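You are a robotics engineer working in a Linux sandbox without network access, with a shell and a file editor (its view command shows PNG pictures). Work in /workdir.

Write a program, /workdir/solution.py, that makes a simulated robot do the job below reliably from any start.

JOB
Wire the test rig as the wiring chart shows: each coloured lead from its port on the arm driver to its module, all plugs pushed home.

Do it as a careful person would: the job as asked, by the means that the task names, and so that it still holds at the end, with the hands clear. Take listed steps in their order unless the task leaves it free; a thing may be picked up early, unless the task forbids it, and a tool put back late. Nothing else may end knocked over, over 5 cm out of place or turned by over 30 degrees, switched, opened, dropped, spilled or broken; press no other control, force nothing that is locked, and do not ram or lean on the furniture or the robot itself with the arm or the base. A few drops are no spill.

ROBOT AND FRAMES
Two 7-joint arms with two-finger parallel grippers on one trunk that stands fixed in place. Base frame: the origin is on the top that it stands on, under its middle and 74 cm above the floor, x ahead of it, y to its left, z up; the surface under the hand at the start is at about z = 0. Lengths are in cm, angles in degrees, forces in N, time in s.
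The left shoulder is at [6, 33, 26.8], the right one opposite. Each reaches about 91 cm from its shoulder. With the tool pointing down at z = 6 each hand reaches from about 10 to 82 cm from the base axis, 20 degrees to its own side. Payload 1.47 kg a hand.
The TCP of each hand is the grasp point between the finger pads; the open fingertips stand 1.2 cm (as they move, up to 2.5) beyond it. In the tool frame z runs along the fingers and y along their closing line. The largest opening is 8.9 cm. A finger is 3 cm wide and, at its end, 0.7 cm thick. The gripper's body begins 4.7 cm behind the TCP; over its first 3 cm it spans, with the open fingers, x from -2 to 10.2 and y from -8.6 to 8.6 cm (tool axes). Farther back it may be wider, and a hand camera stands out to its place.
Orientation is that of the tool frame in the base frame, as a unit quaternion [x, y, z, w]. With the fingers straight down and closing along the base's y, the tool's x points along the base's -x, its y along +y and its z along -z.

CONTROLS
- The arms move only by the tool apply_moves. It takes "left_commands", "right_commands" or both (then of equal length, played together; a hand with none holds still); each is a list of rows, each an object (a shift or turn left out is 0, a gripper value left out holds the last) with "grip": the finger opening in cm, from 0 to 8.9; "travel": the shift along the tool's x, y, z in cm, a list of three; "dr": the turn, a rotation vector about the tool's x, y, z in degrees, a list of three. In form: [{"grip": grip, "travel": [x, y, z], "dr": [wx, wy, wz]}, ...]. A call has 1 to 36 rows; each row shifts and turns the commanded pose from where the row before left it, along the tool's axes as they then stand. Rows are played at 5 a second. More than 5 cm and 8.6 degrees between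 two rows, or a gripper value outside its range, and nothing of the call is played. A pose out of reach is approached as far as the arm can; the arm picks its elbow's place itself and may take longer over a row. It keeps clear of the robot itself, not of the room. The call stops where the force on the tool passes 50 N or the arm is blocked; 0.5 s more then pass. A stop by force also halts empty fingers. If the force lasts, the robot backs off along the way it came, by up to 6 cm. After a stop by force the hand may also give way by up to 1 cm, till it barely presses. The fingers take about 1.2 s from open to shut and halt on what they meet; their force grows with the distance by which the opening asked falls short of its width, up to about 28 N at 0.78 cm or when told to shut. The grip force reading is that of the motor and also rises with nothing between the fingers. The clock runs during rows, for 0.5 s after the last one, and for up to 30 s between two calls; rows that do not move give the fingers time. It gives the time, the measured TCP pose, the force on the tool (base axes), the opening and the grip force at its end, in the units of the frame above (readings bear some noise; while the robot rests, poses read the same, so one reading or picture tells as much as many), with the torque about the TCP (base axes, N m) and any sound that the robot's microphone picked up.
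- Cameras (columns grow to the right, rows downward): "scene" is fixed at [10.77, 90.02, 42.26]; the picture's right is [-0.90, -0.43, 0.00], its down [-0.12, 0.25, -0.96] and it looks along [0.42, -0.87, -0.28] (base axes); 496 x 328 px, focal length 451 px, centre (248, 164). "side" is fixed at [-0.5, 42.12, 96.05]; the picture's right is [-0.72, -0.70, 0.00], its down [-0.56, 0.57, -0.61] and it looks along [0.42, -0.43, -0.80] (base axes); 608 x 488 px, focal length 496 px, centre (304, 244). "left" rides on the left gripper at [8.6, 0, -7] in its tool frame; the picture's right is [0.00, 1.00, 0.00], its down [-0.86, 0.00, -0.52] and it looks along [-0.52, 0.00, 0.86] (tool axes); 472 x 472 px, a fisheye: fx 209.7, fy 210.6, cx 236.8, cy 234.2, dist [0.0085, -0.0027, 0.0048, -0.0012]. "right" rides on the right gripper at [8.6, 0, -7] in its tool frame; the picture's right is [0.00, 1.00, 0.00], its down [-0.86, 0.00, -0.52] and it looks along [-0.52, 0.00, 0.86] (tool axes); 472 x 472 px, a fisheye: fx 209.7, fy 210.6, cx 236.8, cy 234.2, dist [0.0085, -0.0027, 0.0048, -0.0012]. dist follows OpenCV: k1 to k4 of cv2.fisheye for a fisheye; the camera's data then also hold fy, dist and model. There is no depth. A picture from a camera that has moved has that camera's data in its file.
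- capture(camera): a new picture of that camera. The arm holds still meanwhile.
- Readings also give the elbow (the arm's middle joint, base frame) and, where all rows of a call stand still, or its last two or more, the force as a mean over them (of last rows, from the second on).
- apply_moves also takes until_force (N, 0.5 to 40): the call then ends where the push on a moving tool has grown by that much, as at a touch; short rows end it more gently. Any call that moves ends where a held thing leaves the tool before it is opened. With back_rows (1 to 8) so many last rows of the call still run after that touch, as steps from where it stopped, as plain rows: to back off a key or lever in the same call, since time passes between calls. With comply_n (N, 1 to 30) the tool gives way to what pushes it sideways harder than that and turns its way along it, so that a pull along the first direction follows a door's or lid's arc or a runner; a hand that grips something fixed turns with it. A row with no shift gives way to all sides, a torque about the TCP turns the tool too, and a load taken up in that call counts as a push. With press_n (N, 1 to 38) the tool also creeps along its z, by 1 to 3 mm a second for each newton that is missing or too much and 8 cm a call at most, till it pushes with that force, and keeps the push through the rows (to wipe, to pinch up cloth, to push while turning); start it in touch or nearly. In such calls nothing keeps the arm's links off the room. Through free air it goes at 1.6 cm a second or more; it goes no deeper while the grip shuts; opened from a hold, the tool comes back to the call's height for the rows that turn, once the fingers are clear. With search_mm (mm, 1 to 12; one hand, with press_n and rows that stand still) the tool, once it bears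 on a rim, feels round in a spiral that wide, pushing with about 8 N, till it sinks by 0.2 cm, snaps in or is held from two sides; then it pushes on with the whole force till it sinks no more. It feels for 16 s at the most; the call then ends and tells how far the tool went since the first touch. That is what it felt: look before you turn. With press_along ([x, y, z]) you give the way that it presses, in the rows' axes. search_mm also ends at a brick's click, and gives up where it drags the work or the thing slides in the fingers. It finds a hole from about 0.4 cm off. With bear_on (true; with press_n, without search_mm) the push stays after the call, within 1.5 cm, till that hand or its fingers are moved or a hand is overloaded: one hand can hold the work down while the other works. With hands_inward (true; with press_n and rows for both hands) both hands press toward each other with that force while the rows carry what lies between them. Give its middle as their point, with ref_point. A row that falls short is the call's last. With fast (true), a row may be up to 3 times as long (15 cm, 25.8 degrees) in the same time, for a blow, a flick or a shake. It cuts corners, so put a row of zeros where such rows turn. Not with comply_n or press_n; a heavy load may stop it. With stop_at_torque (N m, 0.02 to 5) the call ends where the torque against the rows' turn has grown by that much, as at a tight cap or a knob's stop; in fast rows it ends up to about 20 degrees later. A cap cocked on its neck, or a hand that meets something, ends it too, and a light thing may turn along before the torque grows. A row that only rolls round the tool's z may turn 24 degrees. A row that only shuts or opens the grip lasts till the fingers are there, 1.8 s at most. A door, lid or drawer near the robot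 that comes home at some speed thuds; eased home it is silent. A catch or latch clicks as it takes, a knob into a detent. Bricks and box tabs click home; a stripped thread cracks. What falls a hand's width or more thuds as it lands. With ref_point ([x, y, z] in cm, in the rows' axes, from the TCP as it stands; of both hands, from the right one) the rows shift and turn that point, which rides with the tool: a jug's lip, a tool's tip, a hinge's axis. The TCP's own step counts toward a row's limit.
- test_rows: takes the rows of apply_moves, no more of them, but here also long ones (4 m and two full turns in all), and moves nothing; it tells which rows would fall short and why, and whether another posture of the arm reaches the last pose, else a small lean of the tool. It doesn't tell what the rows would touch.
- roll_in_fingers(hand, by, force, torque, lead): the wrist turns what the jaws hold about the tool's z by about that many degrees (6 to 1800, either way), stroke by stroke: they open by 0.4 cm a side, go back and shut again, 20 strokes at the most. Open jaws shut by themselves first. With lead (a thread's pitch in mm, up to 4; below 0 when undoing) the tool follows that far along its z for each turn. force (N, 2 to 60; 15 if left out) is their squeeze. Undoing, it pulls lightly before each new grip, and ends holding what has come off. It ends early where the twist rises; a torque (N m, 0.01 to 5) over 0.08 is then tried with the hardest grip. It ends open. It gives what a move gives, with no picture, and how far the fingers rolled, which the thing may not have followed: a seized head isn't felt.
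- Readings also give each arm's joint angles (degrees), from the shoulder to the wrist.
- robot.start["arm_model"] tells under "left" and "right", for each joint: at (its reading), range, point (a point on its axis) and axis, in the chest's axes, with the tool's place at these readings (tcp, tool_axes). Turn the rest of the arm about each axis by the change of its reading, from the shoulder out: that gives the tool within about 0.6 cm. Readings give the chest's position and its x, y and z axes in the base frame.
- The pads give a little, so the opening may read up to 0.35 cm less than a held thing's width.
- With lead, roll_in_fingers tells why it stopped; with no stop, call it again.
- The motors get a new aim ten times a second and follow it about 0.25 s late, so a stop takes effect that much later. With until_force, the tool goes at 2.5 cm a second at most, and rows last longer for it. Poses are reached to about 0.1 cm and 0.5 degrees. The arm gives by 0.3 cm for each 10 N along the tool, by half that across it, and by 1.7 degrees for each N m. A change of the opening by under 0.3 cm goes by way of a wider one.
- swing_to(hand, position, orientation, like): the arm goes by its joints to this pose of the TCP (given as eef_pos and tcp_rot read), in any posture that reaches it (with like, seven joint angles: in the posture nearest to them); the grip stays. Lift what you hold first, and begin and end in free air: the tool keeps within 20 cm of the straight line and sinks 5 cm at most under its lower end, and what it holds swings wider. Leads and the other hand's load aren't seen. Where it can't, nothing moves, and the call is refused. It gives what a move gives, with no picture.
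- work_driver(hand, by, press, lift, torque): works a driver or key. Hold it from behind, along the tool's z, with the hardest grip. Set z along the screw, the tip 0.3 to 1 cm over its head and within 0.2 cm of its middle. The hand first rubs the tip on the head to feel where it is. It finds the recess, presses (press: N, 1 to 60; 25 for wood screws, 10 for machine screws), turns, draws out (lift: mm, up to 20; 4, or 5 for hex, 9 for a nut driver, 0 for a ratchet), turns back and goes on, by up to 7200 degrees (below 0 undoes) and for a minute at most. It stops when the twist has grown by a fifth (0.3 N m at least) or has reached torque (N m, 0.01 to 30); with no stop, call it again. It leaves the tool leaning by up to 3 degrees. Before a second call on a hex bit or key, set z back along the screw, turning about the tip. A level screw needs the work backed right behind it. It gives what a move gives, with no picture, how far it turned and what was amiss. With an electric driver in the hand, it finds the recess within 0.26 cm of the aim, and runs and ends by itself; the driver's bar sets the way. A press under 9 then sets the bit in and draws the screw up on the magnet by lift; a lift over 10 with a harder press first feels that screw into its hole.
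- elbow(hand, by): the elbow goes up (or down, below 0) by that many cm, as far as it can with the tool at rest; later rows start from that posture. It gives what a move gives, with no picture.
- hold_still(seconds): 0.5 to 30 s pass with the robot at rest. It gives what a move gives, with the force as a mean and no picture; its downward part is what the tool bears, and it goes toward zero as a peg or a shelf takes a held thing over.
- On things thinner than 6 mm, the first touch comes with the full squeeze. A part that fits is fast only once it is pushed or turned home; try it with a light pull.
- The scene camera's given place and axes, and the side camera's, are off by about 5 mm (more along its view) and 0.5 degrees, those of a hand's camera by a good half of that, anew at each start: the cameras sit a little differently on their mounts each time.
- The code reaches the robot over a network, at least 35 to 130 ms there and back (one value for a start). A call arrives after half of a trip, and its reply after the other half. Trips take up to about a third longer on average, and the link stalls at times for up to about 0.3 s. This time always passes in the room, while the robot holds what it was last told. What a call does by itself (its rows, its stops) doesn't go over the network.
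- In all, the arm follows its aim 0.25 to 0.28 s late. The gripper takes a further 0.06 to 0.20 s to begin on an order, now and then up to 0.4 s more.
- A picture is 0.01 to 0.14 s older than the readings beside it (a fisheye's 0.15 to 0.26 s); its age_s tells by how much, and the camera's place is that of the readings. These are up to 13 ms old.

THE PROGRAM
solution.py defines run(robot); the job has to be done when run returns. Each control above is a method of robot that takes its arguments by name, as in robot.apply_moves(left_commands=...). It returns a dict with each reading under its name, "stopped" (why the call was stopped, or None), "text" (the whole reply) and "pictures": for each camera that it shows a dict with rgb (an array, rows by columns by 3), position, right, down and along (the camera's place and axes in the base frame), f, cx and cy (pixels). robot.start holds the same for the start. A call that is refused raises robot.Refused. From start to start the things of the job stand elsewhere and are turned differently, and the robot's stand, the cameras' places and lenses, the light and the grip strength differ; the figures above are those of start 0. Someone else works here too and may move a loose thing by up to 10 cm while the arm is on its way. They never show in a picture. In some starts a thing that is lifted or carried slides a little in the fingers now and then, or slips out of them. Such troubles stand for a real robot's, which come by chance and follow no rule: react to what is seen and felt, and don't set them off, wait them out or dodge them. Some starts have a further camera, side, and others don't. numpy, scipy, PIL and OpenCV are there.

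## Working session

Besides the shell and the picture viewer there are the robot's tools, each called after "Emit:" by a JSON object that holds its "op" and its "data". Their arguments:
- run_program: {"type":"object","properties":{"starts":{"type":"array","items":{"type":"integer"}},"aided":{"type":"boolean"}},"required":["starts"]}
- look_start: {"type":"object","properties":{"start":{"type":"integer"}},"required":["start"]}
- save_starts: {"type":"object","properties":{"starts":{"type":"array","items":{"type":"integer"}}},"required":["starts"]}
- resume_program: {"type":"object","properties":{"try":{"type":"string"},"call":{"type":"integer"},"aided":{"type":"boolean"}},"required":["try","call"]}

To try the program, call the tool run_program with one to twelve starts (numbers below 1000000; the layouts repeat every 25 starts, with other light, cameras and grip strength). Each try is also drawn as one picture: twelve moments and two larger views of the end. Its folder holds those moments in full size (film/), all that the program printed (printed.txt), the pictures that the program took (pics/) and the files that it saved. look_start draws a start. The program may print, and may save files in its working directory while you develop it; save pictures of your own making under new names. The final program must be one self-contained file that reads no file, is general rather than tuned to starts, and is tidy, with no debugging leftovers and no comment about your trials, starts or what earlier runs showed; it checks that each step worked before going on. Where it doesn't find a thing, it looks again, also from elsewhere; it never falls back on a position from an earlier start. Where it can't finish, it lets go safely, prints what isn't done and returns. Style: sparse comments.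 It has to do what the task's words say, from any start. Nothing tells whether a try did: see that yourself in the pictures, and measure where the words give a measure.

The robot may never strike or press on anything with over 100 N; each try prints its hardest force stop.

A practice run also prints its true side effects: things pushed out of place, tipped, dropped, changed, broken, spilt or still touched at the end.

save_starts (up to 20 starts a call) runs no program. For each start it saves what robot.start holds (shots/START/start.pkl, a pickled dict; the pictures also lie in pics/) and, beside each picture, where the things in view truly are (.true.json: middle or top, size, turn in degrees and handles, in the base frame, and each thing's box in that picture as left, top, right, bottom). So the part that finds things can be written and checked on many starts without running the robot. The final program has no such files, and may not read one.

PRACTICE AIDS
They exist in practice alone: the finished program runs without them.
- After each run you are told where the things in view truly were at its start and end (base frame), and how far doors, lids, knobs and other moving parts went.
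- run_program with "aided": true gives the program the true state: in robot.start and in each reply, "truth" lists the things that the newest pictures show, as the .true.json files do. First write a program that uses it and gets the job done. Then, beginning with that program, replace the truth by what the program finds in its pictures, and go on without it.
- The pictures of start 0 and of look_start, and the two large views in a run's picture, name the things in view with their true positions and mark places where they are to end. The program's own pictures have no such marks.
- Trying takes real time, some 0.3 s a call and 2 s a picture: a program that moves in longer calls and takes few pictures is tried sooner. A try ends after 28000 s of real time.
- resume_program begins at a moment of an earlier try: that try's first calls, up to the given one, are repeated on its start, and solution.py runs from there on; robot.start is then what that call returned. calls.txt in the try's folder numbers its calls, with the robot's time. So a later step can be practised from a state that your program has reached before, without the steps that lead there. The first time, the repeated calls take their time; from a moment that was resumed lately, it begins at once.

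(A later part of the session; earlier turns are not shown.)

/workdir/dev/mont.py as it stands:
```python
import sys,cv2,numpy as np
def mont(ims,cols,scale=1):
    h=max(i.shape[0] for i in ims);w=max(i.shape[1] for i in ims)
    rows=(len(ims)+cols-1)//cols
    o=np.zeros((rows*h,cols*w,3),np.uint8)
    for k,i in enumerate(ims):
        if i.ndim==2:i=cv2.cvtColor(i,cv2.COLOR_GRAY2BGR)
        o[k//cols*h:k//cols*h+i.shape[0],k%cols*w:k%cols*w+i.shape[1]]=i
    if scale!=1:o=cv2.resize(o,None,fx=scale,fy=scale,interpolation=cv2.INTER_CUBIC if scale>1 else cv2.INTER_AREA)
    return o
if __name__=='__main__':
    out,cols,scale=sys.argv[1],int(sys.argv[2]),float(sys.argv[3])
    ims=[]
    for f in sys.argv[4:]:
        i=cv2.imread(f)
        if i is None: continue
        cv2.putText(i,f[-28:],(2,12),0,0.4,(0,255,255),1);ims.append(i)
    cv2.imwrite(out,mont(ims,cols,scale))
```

View /workdir/v/a.png

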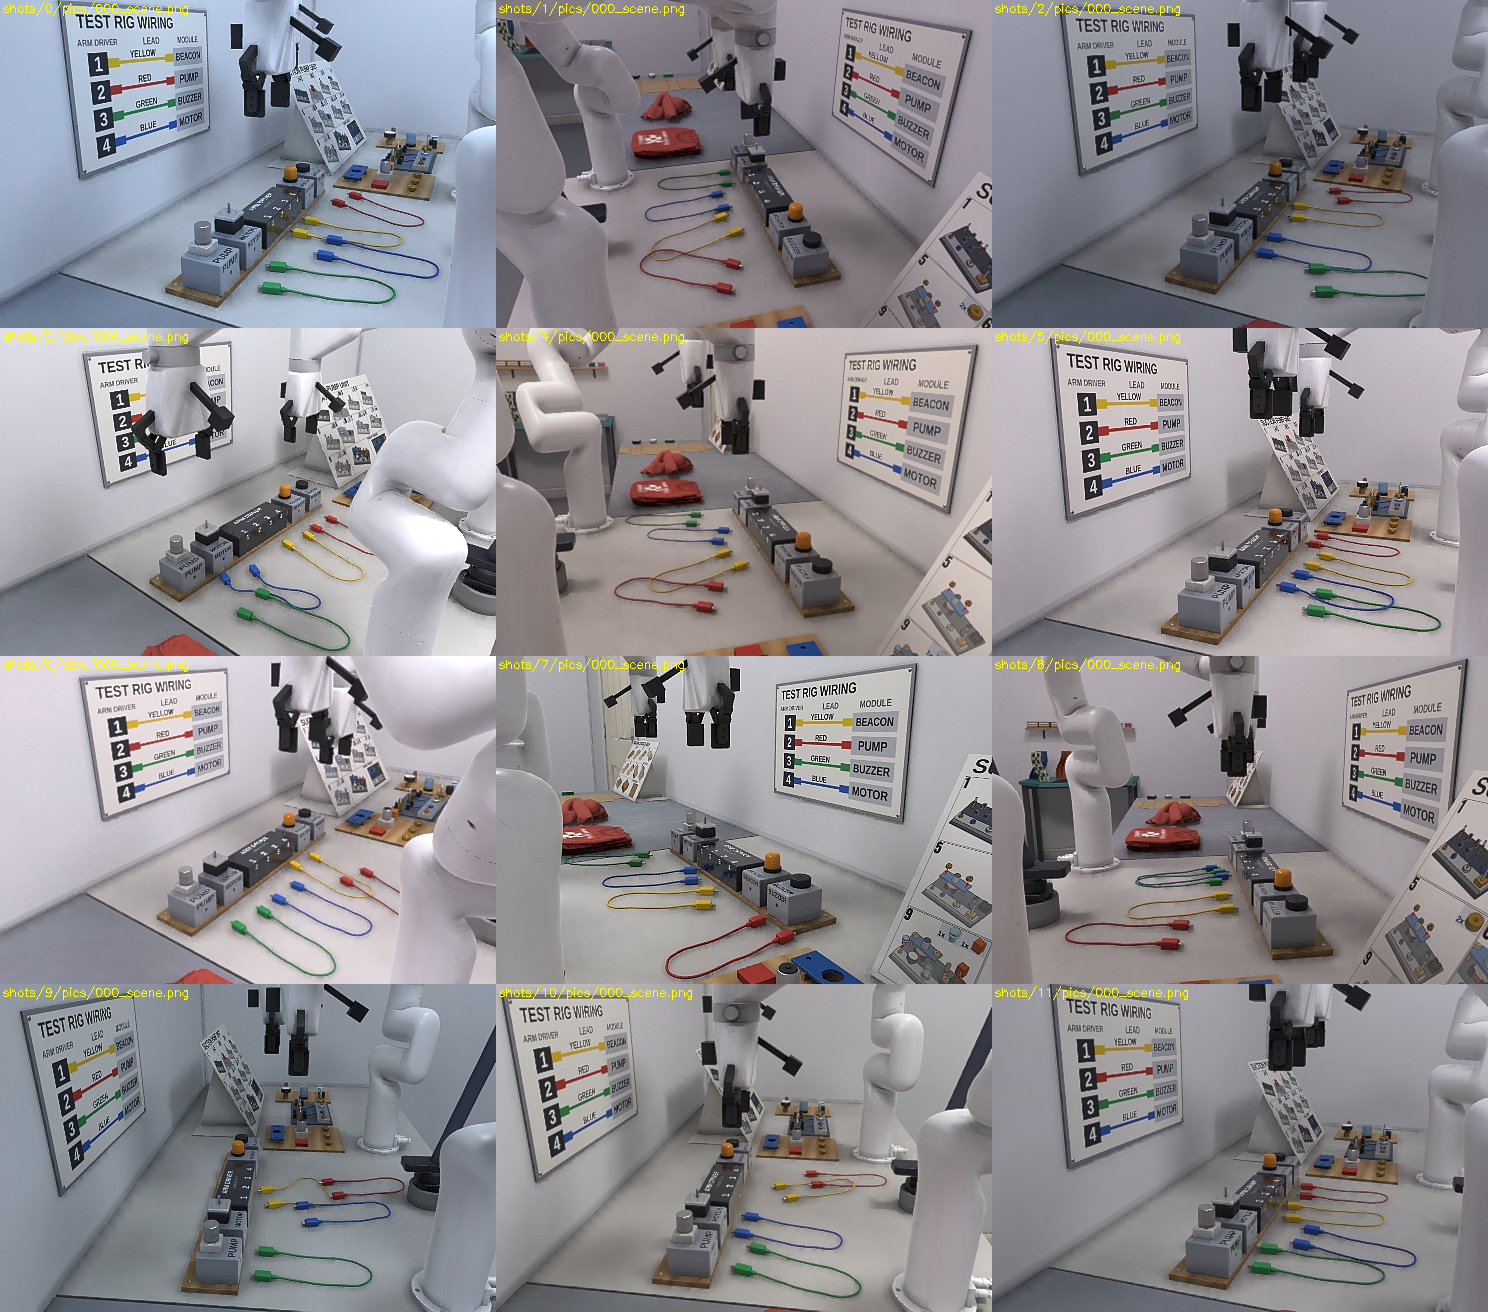

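View /workdir/v/b.png

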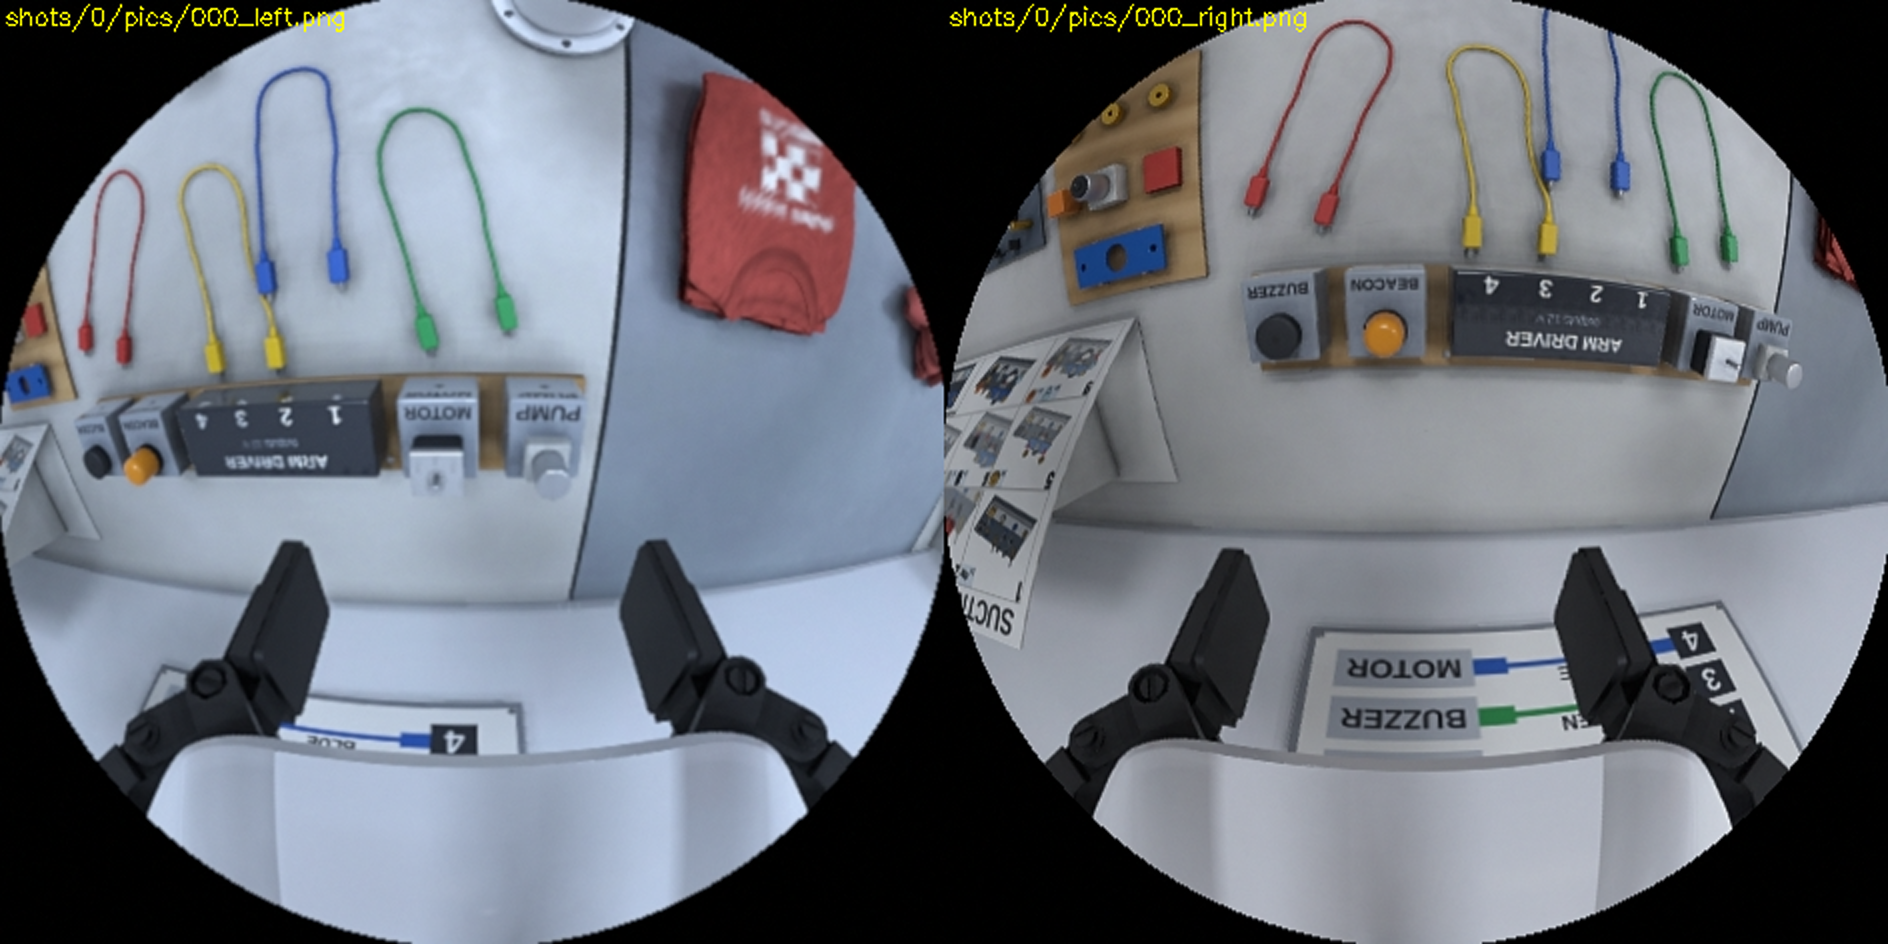

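View /workdir/v/c.png

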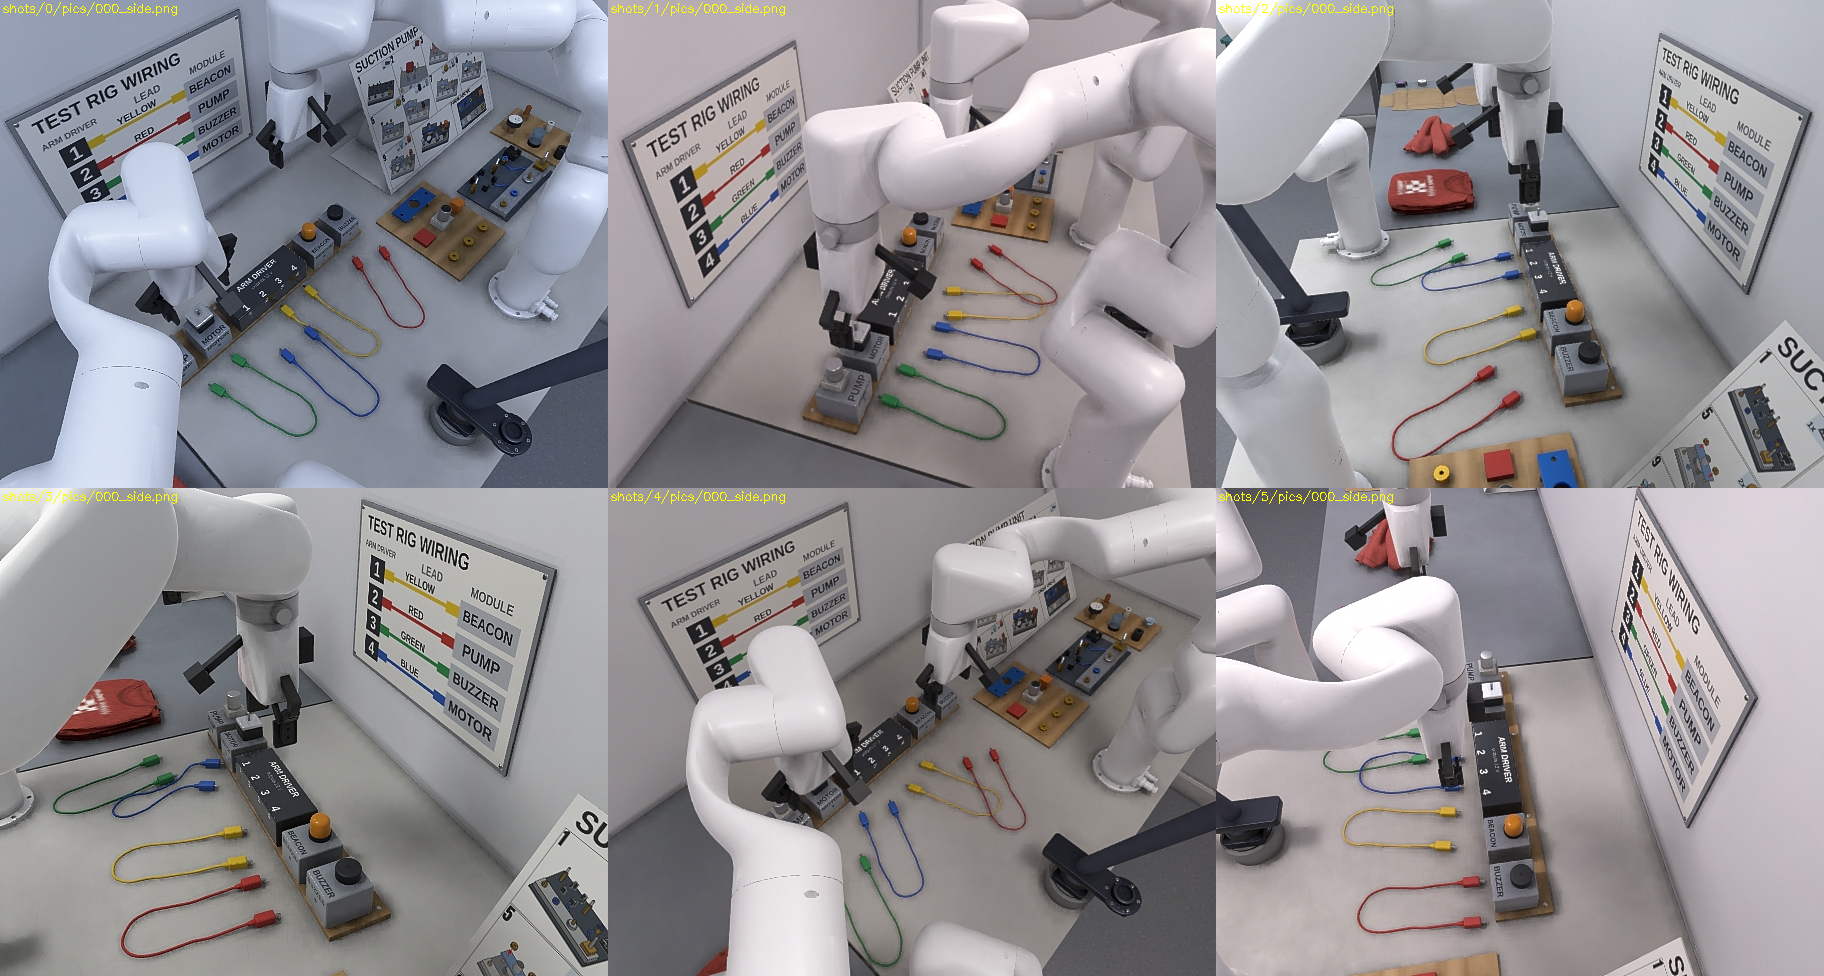

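```bash
cd /workdir; python3 dev/mont.py v/a.png 4 0.9 shots/{12,13,14,15,16,17,18,19,20,21,22,23,24}/pics/000_scene.png
python3 - <<'E'
import json,glob,pickle
for s in range(25):
    th={}
    for f in glob.glob(f'shots/{s}/pics/*.true.json'):
        for t in json.load(open(f))['things']:
            th[(t['name'],tuple(t['centre']))]=t
    st=pickle.load(open(f'shots/{s}/start.pkl','rb'))
    print(s,list(st['pictures']),st['left_eef_pos'],st['right_eef_pos'],st['chest position'],st['arm_model']['left']['point'][0],st['arm_model']['right']['point'][0])
    print('    ',' | '.join(f"{k[0][0]} {k[1]} {t['yaw']:.0f} {t['tilt']}" for k,t in sorted(th.items()) if 'plug' in k[0]))
    o={k[0] for k in th if 'plug' not in k[0] and 'lead' not in k[0]}
    print('    ',o)
E
```

```text
0 ['scene', 'right', 'left', 'side'] [38.75, 25.33, 30.88] [48.96, -6.27, 34.27] [0.01, 0.01, 26.81] [6.0, 33.0, 0.0] [6.0, -33.0, 0.0]
     b (31.9, 13.6, 0.8) -88 90 | b (32.1, 6.4, 0.8) -88 90 | g (36.6, 28.3, 0.8) -76 90 | g (38.3, 21.3, 0.8) -76 90 | r (34.3, -20.8, 0.8) -111 90 | r (36.9, -14.1, 0.8) -111 90 | y (39.3, -0.8, 0.8) -91 90 | y (39.4, 6.4, 0.8) -91 90
     {'folded red t-shirt'}
1 ['scene', 'right', 'left', 'side'] [41.41, 33.73, 27.32] [38.81, -5.37, 29.45] [0.02, -0.02, 26.81] [6.0, 33.0, 0.0] [6.0, -33.0, 0.0]
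     b (34.4, 16.1, 0.8) -87 90 | b (34.8, 8.9, 0.8) -87 90 | g (38.3, 21.3, 0.8) -97 90 | g (39.2, 28.5, 0.8) -97 90 | r (28.9, -19.3, 0.8) -121 90 | r (32.2, -12.8, 0.8) -127 90 | y (33.2, 4.9, 0.8) -73 90 | y (35.3, -2.1, 0.8) -73 90
     {'rubber pad', 'thumb nut', 'folded red t-shirt'}
2 ['scene', 'right', 'left', 'side'] [38.22, 26.07, 31.83] [39.05, -2.98, 33.22] [-0.0, -0.02, 26.79] [6.0, 33.0, 0.0] [6.0, -33.0, 0.0]
     b (39.1, 20.7, 0.8) -85 90 | b (39.8, 13.6, 0.8) -85 90 | g (25.7, 28.9, 0.8) -67 90 | g (28.5, 22.2, 0.8) -67 90 | r (30.4, -13.0, 0.8) -61 90 | r (33.9, -19.3, 0.8) -61 90 | y (38.1, 1.9, 0.8) -78 90 | y (39.6, -5.1, 0.8) -78 90
     {'rubber pad', 'folded red t-shirt'}
3 ['scene', 'right', 'left', 'side'] [42.65, 41.73, 33.01] [46.27, -0.28, 27.51] [-0.02, 0.0, 26.81] [6.0, 33.0, 0.0] [6.0, -33.0, 0.0]
     b (42.0, 23.1, 0.8) -116 90 | b (45.2, 29.6, 0.8) -116 90 | g (34.3, 35.5, 0.8) -81 90 | g (35.4, 28.4, 0.8) -81 90 | r (40.6, -10.1, 0.8) -95 90 | r (41.2, -2.9, 0.8) -95 90 | y (40.7, 1.9, 0.8) -103 90 | y (42.4, 8.9, 0.8) -103 90
     {'rubber pad', 'clamp plate', 'folded red t-shirt'}
4 ['scene', 'right', 'left', 'side'] [36.04, 29.04, 34.09] [38.93, -4.14, 28.83] [-0.0, -0.0, 26.81] [6.0, 33.0, 0.0] [6.0, -33.0, 0.0]
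     b (38.6, 12.5, 0.8) -113 90 | b (41.4, 19.2, 0.8) -113 90 | g (33.6, 26.0, 0.8) -108 90 | g (35.8, 32.8, 0.8) -108 90 | r (30.7, -15.3, 0.8) -119 90 | r (34.0, -8.8, 0.8) -116 89 | y (38.6, 5.4, 0.8) -71 90 | y (40.8, -1.5, 0.8) -71 90
     {'rubber pad', 'thumb nut', 'folded red t-shirt'}
5 ['scene', 'right', 'left', 'side'] [36.56, 28.42, 35.17] [38.6, -6.55, 29.85] [-0.0, 0.01, 26.8] [6.0, 33.0, 0.0] [6.0, -33.0, 0.0]
     b (37.1, 6.1, 0.8) -97 90 | b (38.0, 13.2, 0.8) -97 90 | g (30.8, 20.9, 0.8) -89 90 | g (30.9, 13.7, 0.8) -89 90 | r (38.5, -21.6, 0.8) -94 90 | r (39.0, -14.4, 0.8) -94 90 | y (34.6, -6.7, 0.8) -102 90 | y (36.0, 0.3, 0.8) -102 90
     {'rubber pad', 'clamp plate', 'thumb nut', 'vacuum pump'}
6 ['scene', 'right', 'left', 'side'] [32.74, 21.5, 37.93] [38.81, -5.27, 29.23] [0.0, -0.0, 26.8] [6.0, 33.0, 0.0] [6.0, -33.0, 0.0]
     b (39.5, 8.9, 0.8) -95 90 | b (40.1, 16.0, 0.8) -95 90 | g (40.2, 21.7, 0.8) -100 90 | g (41.3, 28.9, 0.8) -100 90 | r (28.7, -6.3, 0.8) -109 90 | r (31.1, 0.5, 0.8) -108 89 | y (42.9, -6.2, 0.8) -106 90 | y (44.9, 0.7, 0.8) -106 90
     {'rubber pad', 'clamp plate', 'thumb nut', 'vacuum pump'}
7 ['scene', 'right', 'left', 'side'] [44.54, 48.79, 32.98] [39.07, -2.78, 32.39] [-0.01, 0.0, 26.8] [6.0, 33.0, 0.0] [6.0, -33.0, 0.0]
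     b (42.6, 14.0, 0.8) -112 90 | b (45.2, 20.7, 0.8) -112 90 | g (35.4, 32.6, 0.8) -123 90 | g (39.3, 38.6, 0.8) -123 90 | r (44.6, -10.6, 0.8) -83 90 | r (45.5, -17.7, 0.8) -83 90 | y (39.4, 0.6, 0.8) -121 90 | y (43.0, 6.8, 0.8) -121 90
     {'rubber pad', 'thumb nut', 'folded red t-shirt'}
8 ['scene', 'right', 'left', 'side'] [47.82, 37.05, 28.79] [38.05, -9.27, 29.54] [-0.01, 0.01, 26.8] [6.0, 33.0, 0.0] [6.0, -33.0, 0.0]
     b (36.7, 24.3, 0.8) -85 90 | b (38.8, 17.4, 0.8) -87 90 | g (36.8, 13.5, 0.8) -92 90 | g (38.5, 20.7, 0.8) -89 90 | r (26.5, -15.6, 0.8) -105 90 | r (28.4, -8.6, 0.8) -105 90 | y (37.3, 4.6, 0.8) -88 90 | y (37.5, -2.6, 0.8) -88 90
     {'rubber pad', 'clamp plate', 'thumb nut', 'folded red t-shirt'}
9 ['scene', 'right', 'left', 'side'] [33.43, 20.38, 37.74] [38.79, -5.43, 36.18] [0.0, 0.0, 26.79] [6.0, 33.0, 0.0] [6.0, -33.0, 0.0]
     b (28.8, 13.2, 0.8) -76 90 | b (30.5, 6.2, 0.8) -76 90 | g (38.1, 24.3, 0.8) -92 90 | g (38.3, 31.5, 0.8) -92 90 | r (21.7, 0.8, 0.8) -73 90 | r (23.8, -6.1, 0.8) -73 90 | y (37.3, 6.2, 0.8) -72 90 | y (39.6, -0.6, 0.8) -72 90
     {'rubber pad'}
10 ['scene', 'right', 'left', 'side'] [39.54, 24.04, 27.66] [46.05, -4.59, 34.92] [-0.0, -0.01, 26.79] [6.0, 33.0, 0.0] [6.0, -33.0, 0.0]
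     b (38.4, 11.8, 0.8) -98 90 | b (39.4, 18.9, 0.8) -98 90 | g (35.6, 24.0, 0.8) -105 90 | g (37.5, 30.9, 0.8) -105 90 | r (23.8, -7.5, 0.8) -79 90 | r (25.2, -14.6, 0.8) -79 90 | y (30.0, 1.1, 0.8) -64 90 | y (33.2, -5.4, 0.8) -64 90
     {'folded red t-shirt'}
11 ['scene', 'right', 'left', 'side'] [34.95, 30.34, 35.03] [37.92, -9.8, 37.22] [-0.03, 0.01, 26.81] [6.0, 33.0, 0.0] [6.0, -33.0, 0.0]
     b (33.5, 10.9, 0.8) -96 90 | b (34.3, 18.0, 0.8) -96 90 | g (38.9, 28.9, 0.8) -85 90 | g (39.5, 21.7, 0.8) -85 90 | r (38.3, -8.4, 0.8) -81 90 | r (39.3, -15.6, 0.8) -81 90 | y (38.5, 6.2, 0.8) -80 90 | y (39.7, -0.9, 0.8) -80 90
     {'rubber pad', 'clamp plate', 'folded red t-shirt'}
12 ['scene', 'right', 'left', 'side'] [38.94, 25.02, 33.69] [49.34, -7.47, 35.31] [-0.01, 0.0, 26.79] [6.0, 33.0, 0.0] [6.0, -33.0, 0.0]
     b (35.6, 15.5, 0.8) -117 90 | b (39.6, 21.5, 0.8) -122 90 | g (34.2, 34.1, 0.8) -78 90 | g (35.5, 27.2, 0.8) -82 90 | r (35.4, -20.5, 0.8) -111 90 | r (38.9, -14.2, 0.8) -112 89 | y (34.5, 0.4, 0.8) -61 90 | y (38.5, -5.7, 0.8) -57 90
     {'folded red t-shirt'}
13 ['scene', 'right', 'left', 'side'] [40.15, 35.24, 32.74] [46.13, -3.88, 34.75] [0.0, -0.01, 26.81] [6.0, 33.0, 0.0] [6.0, -33.0, 0.0]
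     b (30.1, 9.9, 0.8) -99 90 | b (31.1, 17.0, 0.8) -98 90 | g (20.0, 21.7, 0.8) -78 90 | g (22.5, 14.8, 0.8) -74 89 | r (24.0, -6.9, 0.8) -53 90 | r (28.4, -12.7, 0.8) -53 90 | y (29.6, 4.2, 0.8) -66 90 | y (32.5, -2.4, 0.8) -66 90
     {'folded red t-shirt'}
14 ['scene', 'right', 'left', 'side'] [43.73, 46.17, 34.92] [46.23, -1.6, 32.08] [0.01, 0.01, 26.81] [6.0, 33.0, 0.0] [6.0, -33.0, 0.0]
     b (30.3, 13.9, 0.8) -101 90 | b (31.6, 21.0, 0.8) -101 90 | g (32.9, 37.5, 0.8) -65 90 | g (36.0, 31.0, 0.8) -65 90 | r (31.2, -12.9, 0.8) -100 90 | r (32.5, -5.8, 0.8) -100 90 | y (34.1, 2.3, 0.8) -103 90 | y (35.7, 9.3, 0.8) -103 90
     {'rubber pad', 'clamp plate', 'folded red t-shirt'}
15 ['scene', 'right', 'left', 'side'] [39.72, 31.51, 30.65] [38.98, -3.89, 27.6] [0.01, -0.01, 26.81] [6.0, 33.0, 0.0] [6.0, -33.0, 0.0]
     b (41.6, 23.4, 0.8) -57 90 | b (45.2, 17.2, 0.8) -57 90 | g (36.3, 38.5, 0.8) -70 90 | g (38.8, 31.7, 0.8) -70 90 | r (37.6, -9.0, 0.8) -64 90 | r (40.7, -15.5, 0.8) -64 90 | y (37.0, 10.3, 0.8) -71 89 | y (39.2, 3.1, 0.8) -75 90
     {'rubber pad', 'clamp plate', 'thumb nut', 'vacuum pump'}
16 ['scene', 'right', 'left', 'side'] [35.79, 29.39, 35.75] [37.6, -10.93, 36.63] [0.01, 0.01, 26.8] [6.0, 33.0, 0.0] [6.0, -33.0, 0.0]
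     b (34.6, 13.2, 0.8) -82 90 | b (35.6, 6.0, 0.8) -82 90 | g (42.4, 28.6, 0.8) -95 90 | g (43.0, 35.8, 0.8) -95 90 | r (38.2, -21.5, 0.8) -111 90 | r (40.3, -14.6, 0.8) -108 90 | y (40.3, 1.5, 0.8) -78 90 | y (41.1, -5.5, 0.8) -85 90
     {'rubber pad', 'thumb nut', 'vacuum pump', 'folded red t-shirt'}
17 ['scene', 'right', 'left', 'side'] [36.74, 28.18, 30.89] [56.84, -5.34, 27.47] [-0.01, 0.01, 26.81] [6.0, 33.0, 0.0] [6.0, -33.0, 0.0]
     b (34.0, 19.8, 0.8) -64 90 | b (37.2, 13.4, 0.8) -64 90 | g (36.8, 26.7, 0.8) -95 90 | g (37.4, 33.9, 0.8) -95 90 | r (31.4, -13.8, 0.8) -77 90 | r (33.1, -20.9, 0.8) -77 90 | y (34.5, 0.9, 0.8) -64 90 | y (37.7, -5.6, 0.8) -64 90
     {'clamp plate', 'folded red t-shirt'}
18 ['scene', 'right', 'left', 'side'] [39.86, 34.0, 27.83] [38.32, -8.14, 34.49] [0.01, -0.0, 26.79] [6.0, 33.0, 0.0] [6.0, -33.0, 0.0]
     b (29.4, 13.3, 0.8) -122 90 | b (34.0, 19.2, 0.8) -127 90 | g (26.4, 31.9, 0.8) -59 89 | g (30.3, 25.7, 0.8) -65 90 | r (24.9, -13.8, 0.8) -113 90 | r (27.7, -7.3, 0.8) -114 90 | y (24.2, 5.6, 0.8) -68 90 | y (25.9, -0.1, 0.8) -71 89
     {'rubber pad', 'clamp plate', 'folded red t-shirt'}
19 ['scene', 'right', 'left', 'side'] [39.46, 24.18, 32.48] [38.06, -9.15, 38.0] [-0.01, -0.01, 26.79] [6.0, 33.0, 0.0] [6.0, -33.0, 0.0]
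     b (29.1, 7.8, 0.8) -83 90 | b (29.7, 0.6, 0.8) -84 90 | g (37.2, 29.8, 0.8) -79 90 | g (38.6, 22.7, 0.8) -79 90 | r (32.2, -14.1, 0.8) -127 90 | r (36.5, -8.3, 0.8) -126 90 | y (37.1, 3.9, 0.8) -69 90 | y (39.7, -2.8, 0.8) -69 90
     {'rubber pad', 'folded red t-shirt'}
20 ['scene', 'right', 'left', 'side'] [36.24, 28.78, 36.77] [37.94, -9.66, 34.01] [-0.02, 0.02, 26.81] [6.0, 33.0, 0.0] [6.0, -33.0, 0.0]
     b (28.0, 8.7, 0.8) -116 90 | b (31.4, 15.2, 0.8) -119 90 | g (27.4, 28.8, 0.8) -64 90 | g (30.9, 22.6, 0.8) -60 88 | r (33.4, -9.5, 0.8) -71 90 | r (35.7, -16.3, 0.8) -71 90 | y (36.0, -0.7, 0.8) -90 90 | y (36.1, 6.5, 0.8) -90 90
     {'rubber pad', 'thumb nut', 'clamp plate', 'vacuum pump'}
21 ['scene', 'right', 'left', 'side'] [40.45, 34.87, 28.39] [49.99, -2.13, 33.64] [0.0, 0.01, 26.79] [6.0, 33.0, 0.0] [6.0, -33.0, 0.0]
     b (38.8, 17.6, 0.8) -57 90 | b (42.7, 11.5, 0.8) -57 90 | g (35.1, 37.5, 0.8) -60 90 | g (38.7, 31.2, 0.8) -60 90 | r (33.2, -14.0, 0.8) -124 90 | r (37.1, -8.1, 0.8) -121 90 | y (37.7, -0.8, 0.8) -85 90 | y (38.6, 5.7, 0.8) -85 89
     {'rubber pad', 'clamp plate', 'folded red t-shirt'}
22 ['scene', 'right', 'left', 'side'] [37.22, 53.67, 33.88] [31.76, 4.22, 37.7] [-0.0, -0.0, 26.82] [6.0, 33.0, 0.0] [6.0, -33.0, 0.0]
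     b (34.4, 16.8, 0.8) -72 90 | b (36.5, 9.9, 0.8) -72 90 | g (33.5, 34.3, 0.8) -104 90 | g (35.2, 41.3, 0.8) -104 90 | r (34.1, 4.0, 0.8) -77 90 | r (35.7, -3.0, 0.8) -77 90 | y (43.3, 16.2, 0.8) -86 90 | y (43.8, 9.0, 0.8) -86 90
     {'rubber pad', 'thumb nut', 'folded red t-shirt'}
23 ['scene', 'right', 'left', 'side'] [40.51, 30.03, 29.14] [38.94, -4.13, 33.65] [0.01, 0.02, 26.78] [6.0, 33.0, 0.0] [6.0, -33.0, 0.0]
     b (34.7, 14.0, 0.8) -110 90 | b (37.2, 20.8, 0.8) -110 90 | g (26.1, 30.1, 0.8) -70 90 | g (28.6, 23.3, 0.8) -70 90 | r (35.1, -15.4, 0.8) -67 90 | r (37.9, -22.0, 0.8) -67 90 | y (29.4, -4.1, 0.8) -110 90 | y (31.9, 2.6, 0.8) -110 90
     {'rubber pad', 'folded red t-shirt'}
24 ['scene', 'right', 'left', 'side'] [37.4, 32.48, 32.51] [38.75, -5.55, 33.51] [0.01, -0.0, 26.8] [6.0, 33.0, 0.0] [6.0, -33.0, 0.0]
     b (32.9, 15.5, 0.8) -84 90 | b (33.7, 8.4, 0.8) -84 90 | g (36.7, 28.0, 0.8) -93 90 | g (37.0, 35.2, 0.8) -93 90 | r (32.2, -11.7, 0.8) -60 90 | r (35.8, -17.9, 0.8) -60 90 | y (29.5, 3.3, 0.8) -65 90 | y (32.5, -3.3, 0.8) -65 90
     {'rubber pad', 'thumb nut', 'folded red t-shirt'}
```

View /workdir/v/a.png

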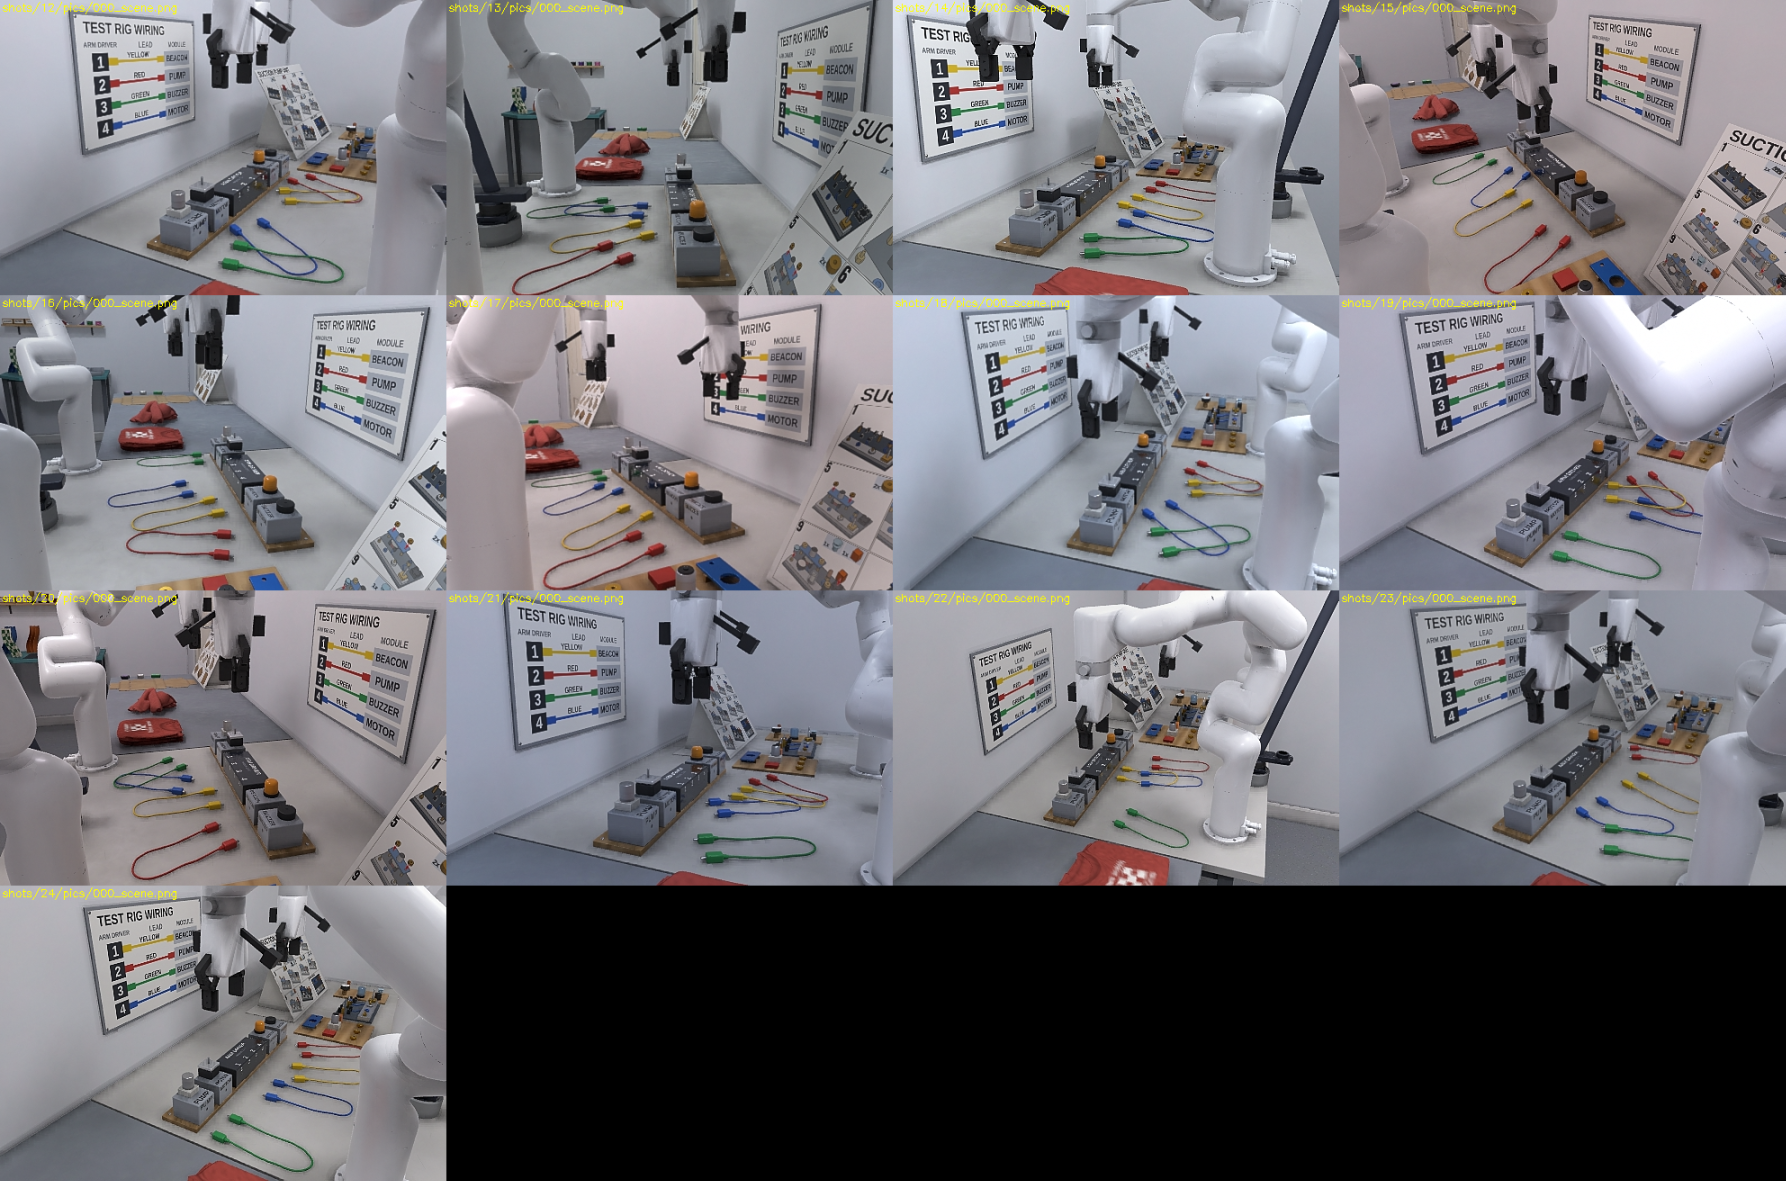

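```bash
cd /workdir; cat > dev/base.py <<'E'
import numpy as np, cv2, pickle, time
from scipy.spatial.transform import Rotation as Rot

def down(yaw=0., pitch=0.):
    return Rot.from_euler('z', yaw, degrees=True) * Rot.from_euler('y', 180 - pitch, degrees=True)

class Arm:
    def __init__(s, robot, name):
        s.robot, s.name = robot, name
        s.read(robot.start)
    def read(s, r):
        s.r = r
        s.p = np.array(r[s.name + '_eef_pos'], float)
        s.R = Rot.from_quat(r[s.name + '_tcp_rot'])
        s.f = np.array(r[s.name + '_contact_force'], float)
        s.w = r[s.name + '_width']
    def rows(s, p0, R0, p, R, step=4., turn=8., grip=None):
        d = np.asarray(p, float) - p0
        rv = (R0.inv() * R).as_rotvec(degrees=True)
        n = max(1, int(np.ceil(max(np.linalg.norm(d) / step, np.linalg.norm(rv) / turn))))
        out = []
        for i in range(n):
            Ri = R0 * Rot.from_rotvec(rv * i / n, degrees=True)
            row = {'travel': Ri.inv().apply(d / n).tolist(), 'dr': (rv / n).tolist()}
            if grip is not None: row['grip'] = grip
            out.append(row)
        return out
    def go(s, p, R=None, step=4., grip=None, **kw):
        rows = s.rows(s.p, s.R, p, s.R if R is None else R, step, grip=grip)
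        for i in range(0, len(rows), 36):
            t=time.time()
            r = s.robot.apply_moves(**{s.name + '_commands': rows[i:i + 36]}, **kw)
            s.read(r)
        print(s.name, 'go', np.round(p,2), '->', s.p, np.round(s.R.as_euler('xyz',degrees=True),1), 'f', s.f, 'w', s.w, r['stopped'], list(r.get('pictures') or []), 'clk', r['clock'], 'rt %.1f'%(time.time()-t))
        return r
    def look(s):
        r = s.robot.capture(camera=s.name)
        return r['pictures'][s.name]
E
cat dev/base.py > solution.py; cat >> solution.py <<'E'

def run(robot):
    print(robot.start.get('truth'))
    L, R = Arm(robot,'left'), Arm(robot,'right')
    r=L.go([35,40,30], down())
    print(r['text']); print(list(r))
    pics=[]
    for p,pitch in [([42,7,25],0),([42,7,12],0),([41,-8,8],0),([41,0,6],0),([41,9,6],0),([41,22,6],0),([38,7,8],20),([40,6.4,3.5],0)]:
        R.go(p,down(0,pitch))
        t=time.time();pics.append(R.look());print(time.time()-t)
    R.go([40,0,20],down())
    R.go([40,0,25],down(0,55))
    pics.append(R.look())
    pickle.dump(pics,open('pics.pkl','wb'))
E
```

```text
(no output)
```

Emit:
{"op": "run_program", "data": {"starts": [0], "aided": true}}

```text
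start 0: the program ran to its end; ended at 19 s after 20 calls; force stops 5, the hardest at 73 N; side effects: none; picture: runs/003_start0/film.png
truly, at the start (base frame, cm): yellow lead middle [27.9, 1.3, 0.3]; yellow plug middle [39.4, 6.4, 0.8], turned -91.0 degrees; yellow plug middle [39.3, -0.8, 0.8], turned -91.0 degrees; red lead middle [24.7, -13.3, 0.3]; red plug middle [36.9, -14.1, 0.8], turned -111.0 degrees; red plug middle [34.3, -20.8, 0.8], turned -111.0 degrees; green lead middle [26.2, 22.0, 0.3]; green plug middle [36.6, 28.3, 0.8], turned -76.0 degrees; green plug middle [38.3, 21.3, 0.8], turned -76.0 degrees; blue lead middle [20.3, 9.7, 0.3]; blue plug middle [31.9, 13.6, 0.8], turned -88.0 degrees; blue plug middle [32.1, 6.4, 0.8], turned -88.0 degrees; folded red t-shirt middle [24.0, 53.8, 3.1], turned -89.0 degrees; folded red t-shirt middle [24.3, 54.2, 1.0], turned -91.0 degrees
truly, at the end (base frame, cm): yellow lead middle [27.9, 1.3, 0.3]; yellow plug middle [39.4, 6.4, 0.8], turned -91.0 degrees; yellow plug middle [39.3, -0.8, 0.8], turned -91.0 degrees; red lead middle [24.7, -13.3, 0.3]; red plug middle [36.9, -14.1, 0.8], turned -111.0 degrees; red plug middle [34.3, -20.8, 0.8], turned -111.0 degrees; green lead middle [26.2, 22.0, 0.3]; green plug middle [36.6, 28.3, 0.8], turned -76.0 degrees; green plug middle [38.3, 21.3, 0.8], turned -76.0 degrees; blue lead middle [20.3, 9.7, 0.3]; blue plug middle [31.9, 13.6, 0.8], turned -88.0 degrees; blue plug middle [32.1, 6.4, 0.8], turned -88.0 degrees; folded red t-shirt middle [24.0, 53.8, 3.1], turned -89.0 degrees; folded red t-shirt middle [24.3, 54.2, 1.0], turned -91.0 degrees; rubber pad middle [30.0, -30.8, 1.4], turned -90.0 degrees; thumb nut middle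 [21.7, -30.8, 1.5], turned -90.0 degrees
0]]
['stopped', 'text', 'clock', 'left_eef_pos', 'left_tcp_rot', 'left_contact_force', 'left_ft_torque', 'left_width', 'left_finger_force', 'left_joint angles', 'left_elbow', 'right_eef_pos', 'right_tcp_rot', 'right_contact_force', 'right_ft_torque', 'right_width', 'right_finger_force', 'right_joint angles', 'right_elbow', "left joints allow a turn about the tool's z of", 'chest position', 'chest axes', 'truth', 'pictures']
right go [42  7 25] -> [41.94  6.92 25.07] [180.   0. 180.] f [-0.5  0.2  0.4] w 8.88 None [] clk 4.6 rt 2.0
1.6080045700073242
right go [42  7 12] -> [42.    7.08 11.97] [180.   0. 180.] f [0.4 0.6 0.4] w 8.88 None [] clk 6.0 rt 1.3
1.665419340133667
right go [41 -8  8] -> [41.09 -8.02  7.99] [-180.     0.   179.9] f [ 0.5 -0.9 -0.4] w 8.88 None [] clk 8.3 rt 1.5
1.393582820892334
right go [41  0  6] -> [41.26 -7.31  7.64] [-177.9   -0.2  177.5] f [-0.9 -2.8  0.7] w 8.93 stopped in row 3 (right hand): the force on the tool passed its limit at 55 N (the readings are from after the stop); the commanded pose is now the measured one [] clk 9.4 rt 1.0
1.3606958389282227
right go [41  9  6] -> [41.41 -7.24  7.5 ] [-175.8   -1.   175.1] f [-2.3 -2.4  1.7] w 8.93 stopped in row 3 (right hand): the force on the tool passed its limit at 66 N (the readings are from after the stop); the commanded pose is now the measured one [] clk 10.5 rt 1.0
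1.3975248336791992
right go [41 22  6] -> [41.53 -7.21  7.45] [-175.5   -1.4  174. ] f [-0.6 -3.1  1.2] w 8.93 stopped in row 3 (right hand): the force on the tool passed its limit at 51 N (the readings are from after the stop); the commanded pose is now the measured one [] clk 11.6 rt 0.9
1.4765386581420898
right go [38  7  8] -> [41.49 -7.2   7.41] [-175.6    2.2  173.7] f [-0.4 -3.1  1.5] w 8.93 stopped in row 3 (right hand): the force on the tool passed its limit at 57 N (the readings are from after the stop); the commanded pose is now the measured one [] clk 12.7 rt 1.0
1.3036773204803467
right go [40.   6.4  3.5] -> [41.51 -7.16  7.45] [-175.6    2.1  173.4] f [-1.4 -3.7  1.8] w 8.93 stopped in row 2 (right hand): the force on the tool passed its limit at 73 N (the readings are from after the stop); the commanded pose is now the measured one [] clk 13.7 rt 0.9
1.5278654098510742
right go [40  0 20] -> [40.01 -0.13 19.89] [-179.5   -0.3  180. ] f [ 0.5 -0.1  0.1] w 8.9 None [] clk 16.2 rt 1.5
right go [40  0 25] -> [39.95 -0.04 25.01] [179.1  55.1 179. ] f [ 0.6 -1.  -0.1] w 8.9 None [] clk 18.9 rt 2.0
```

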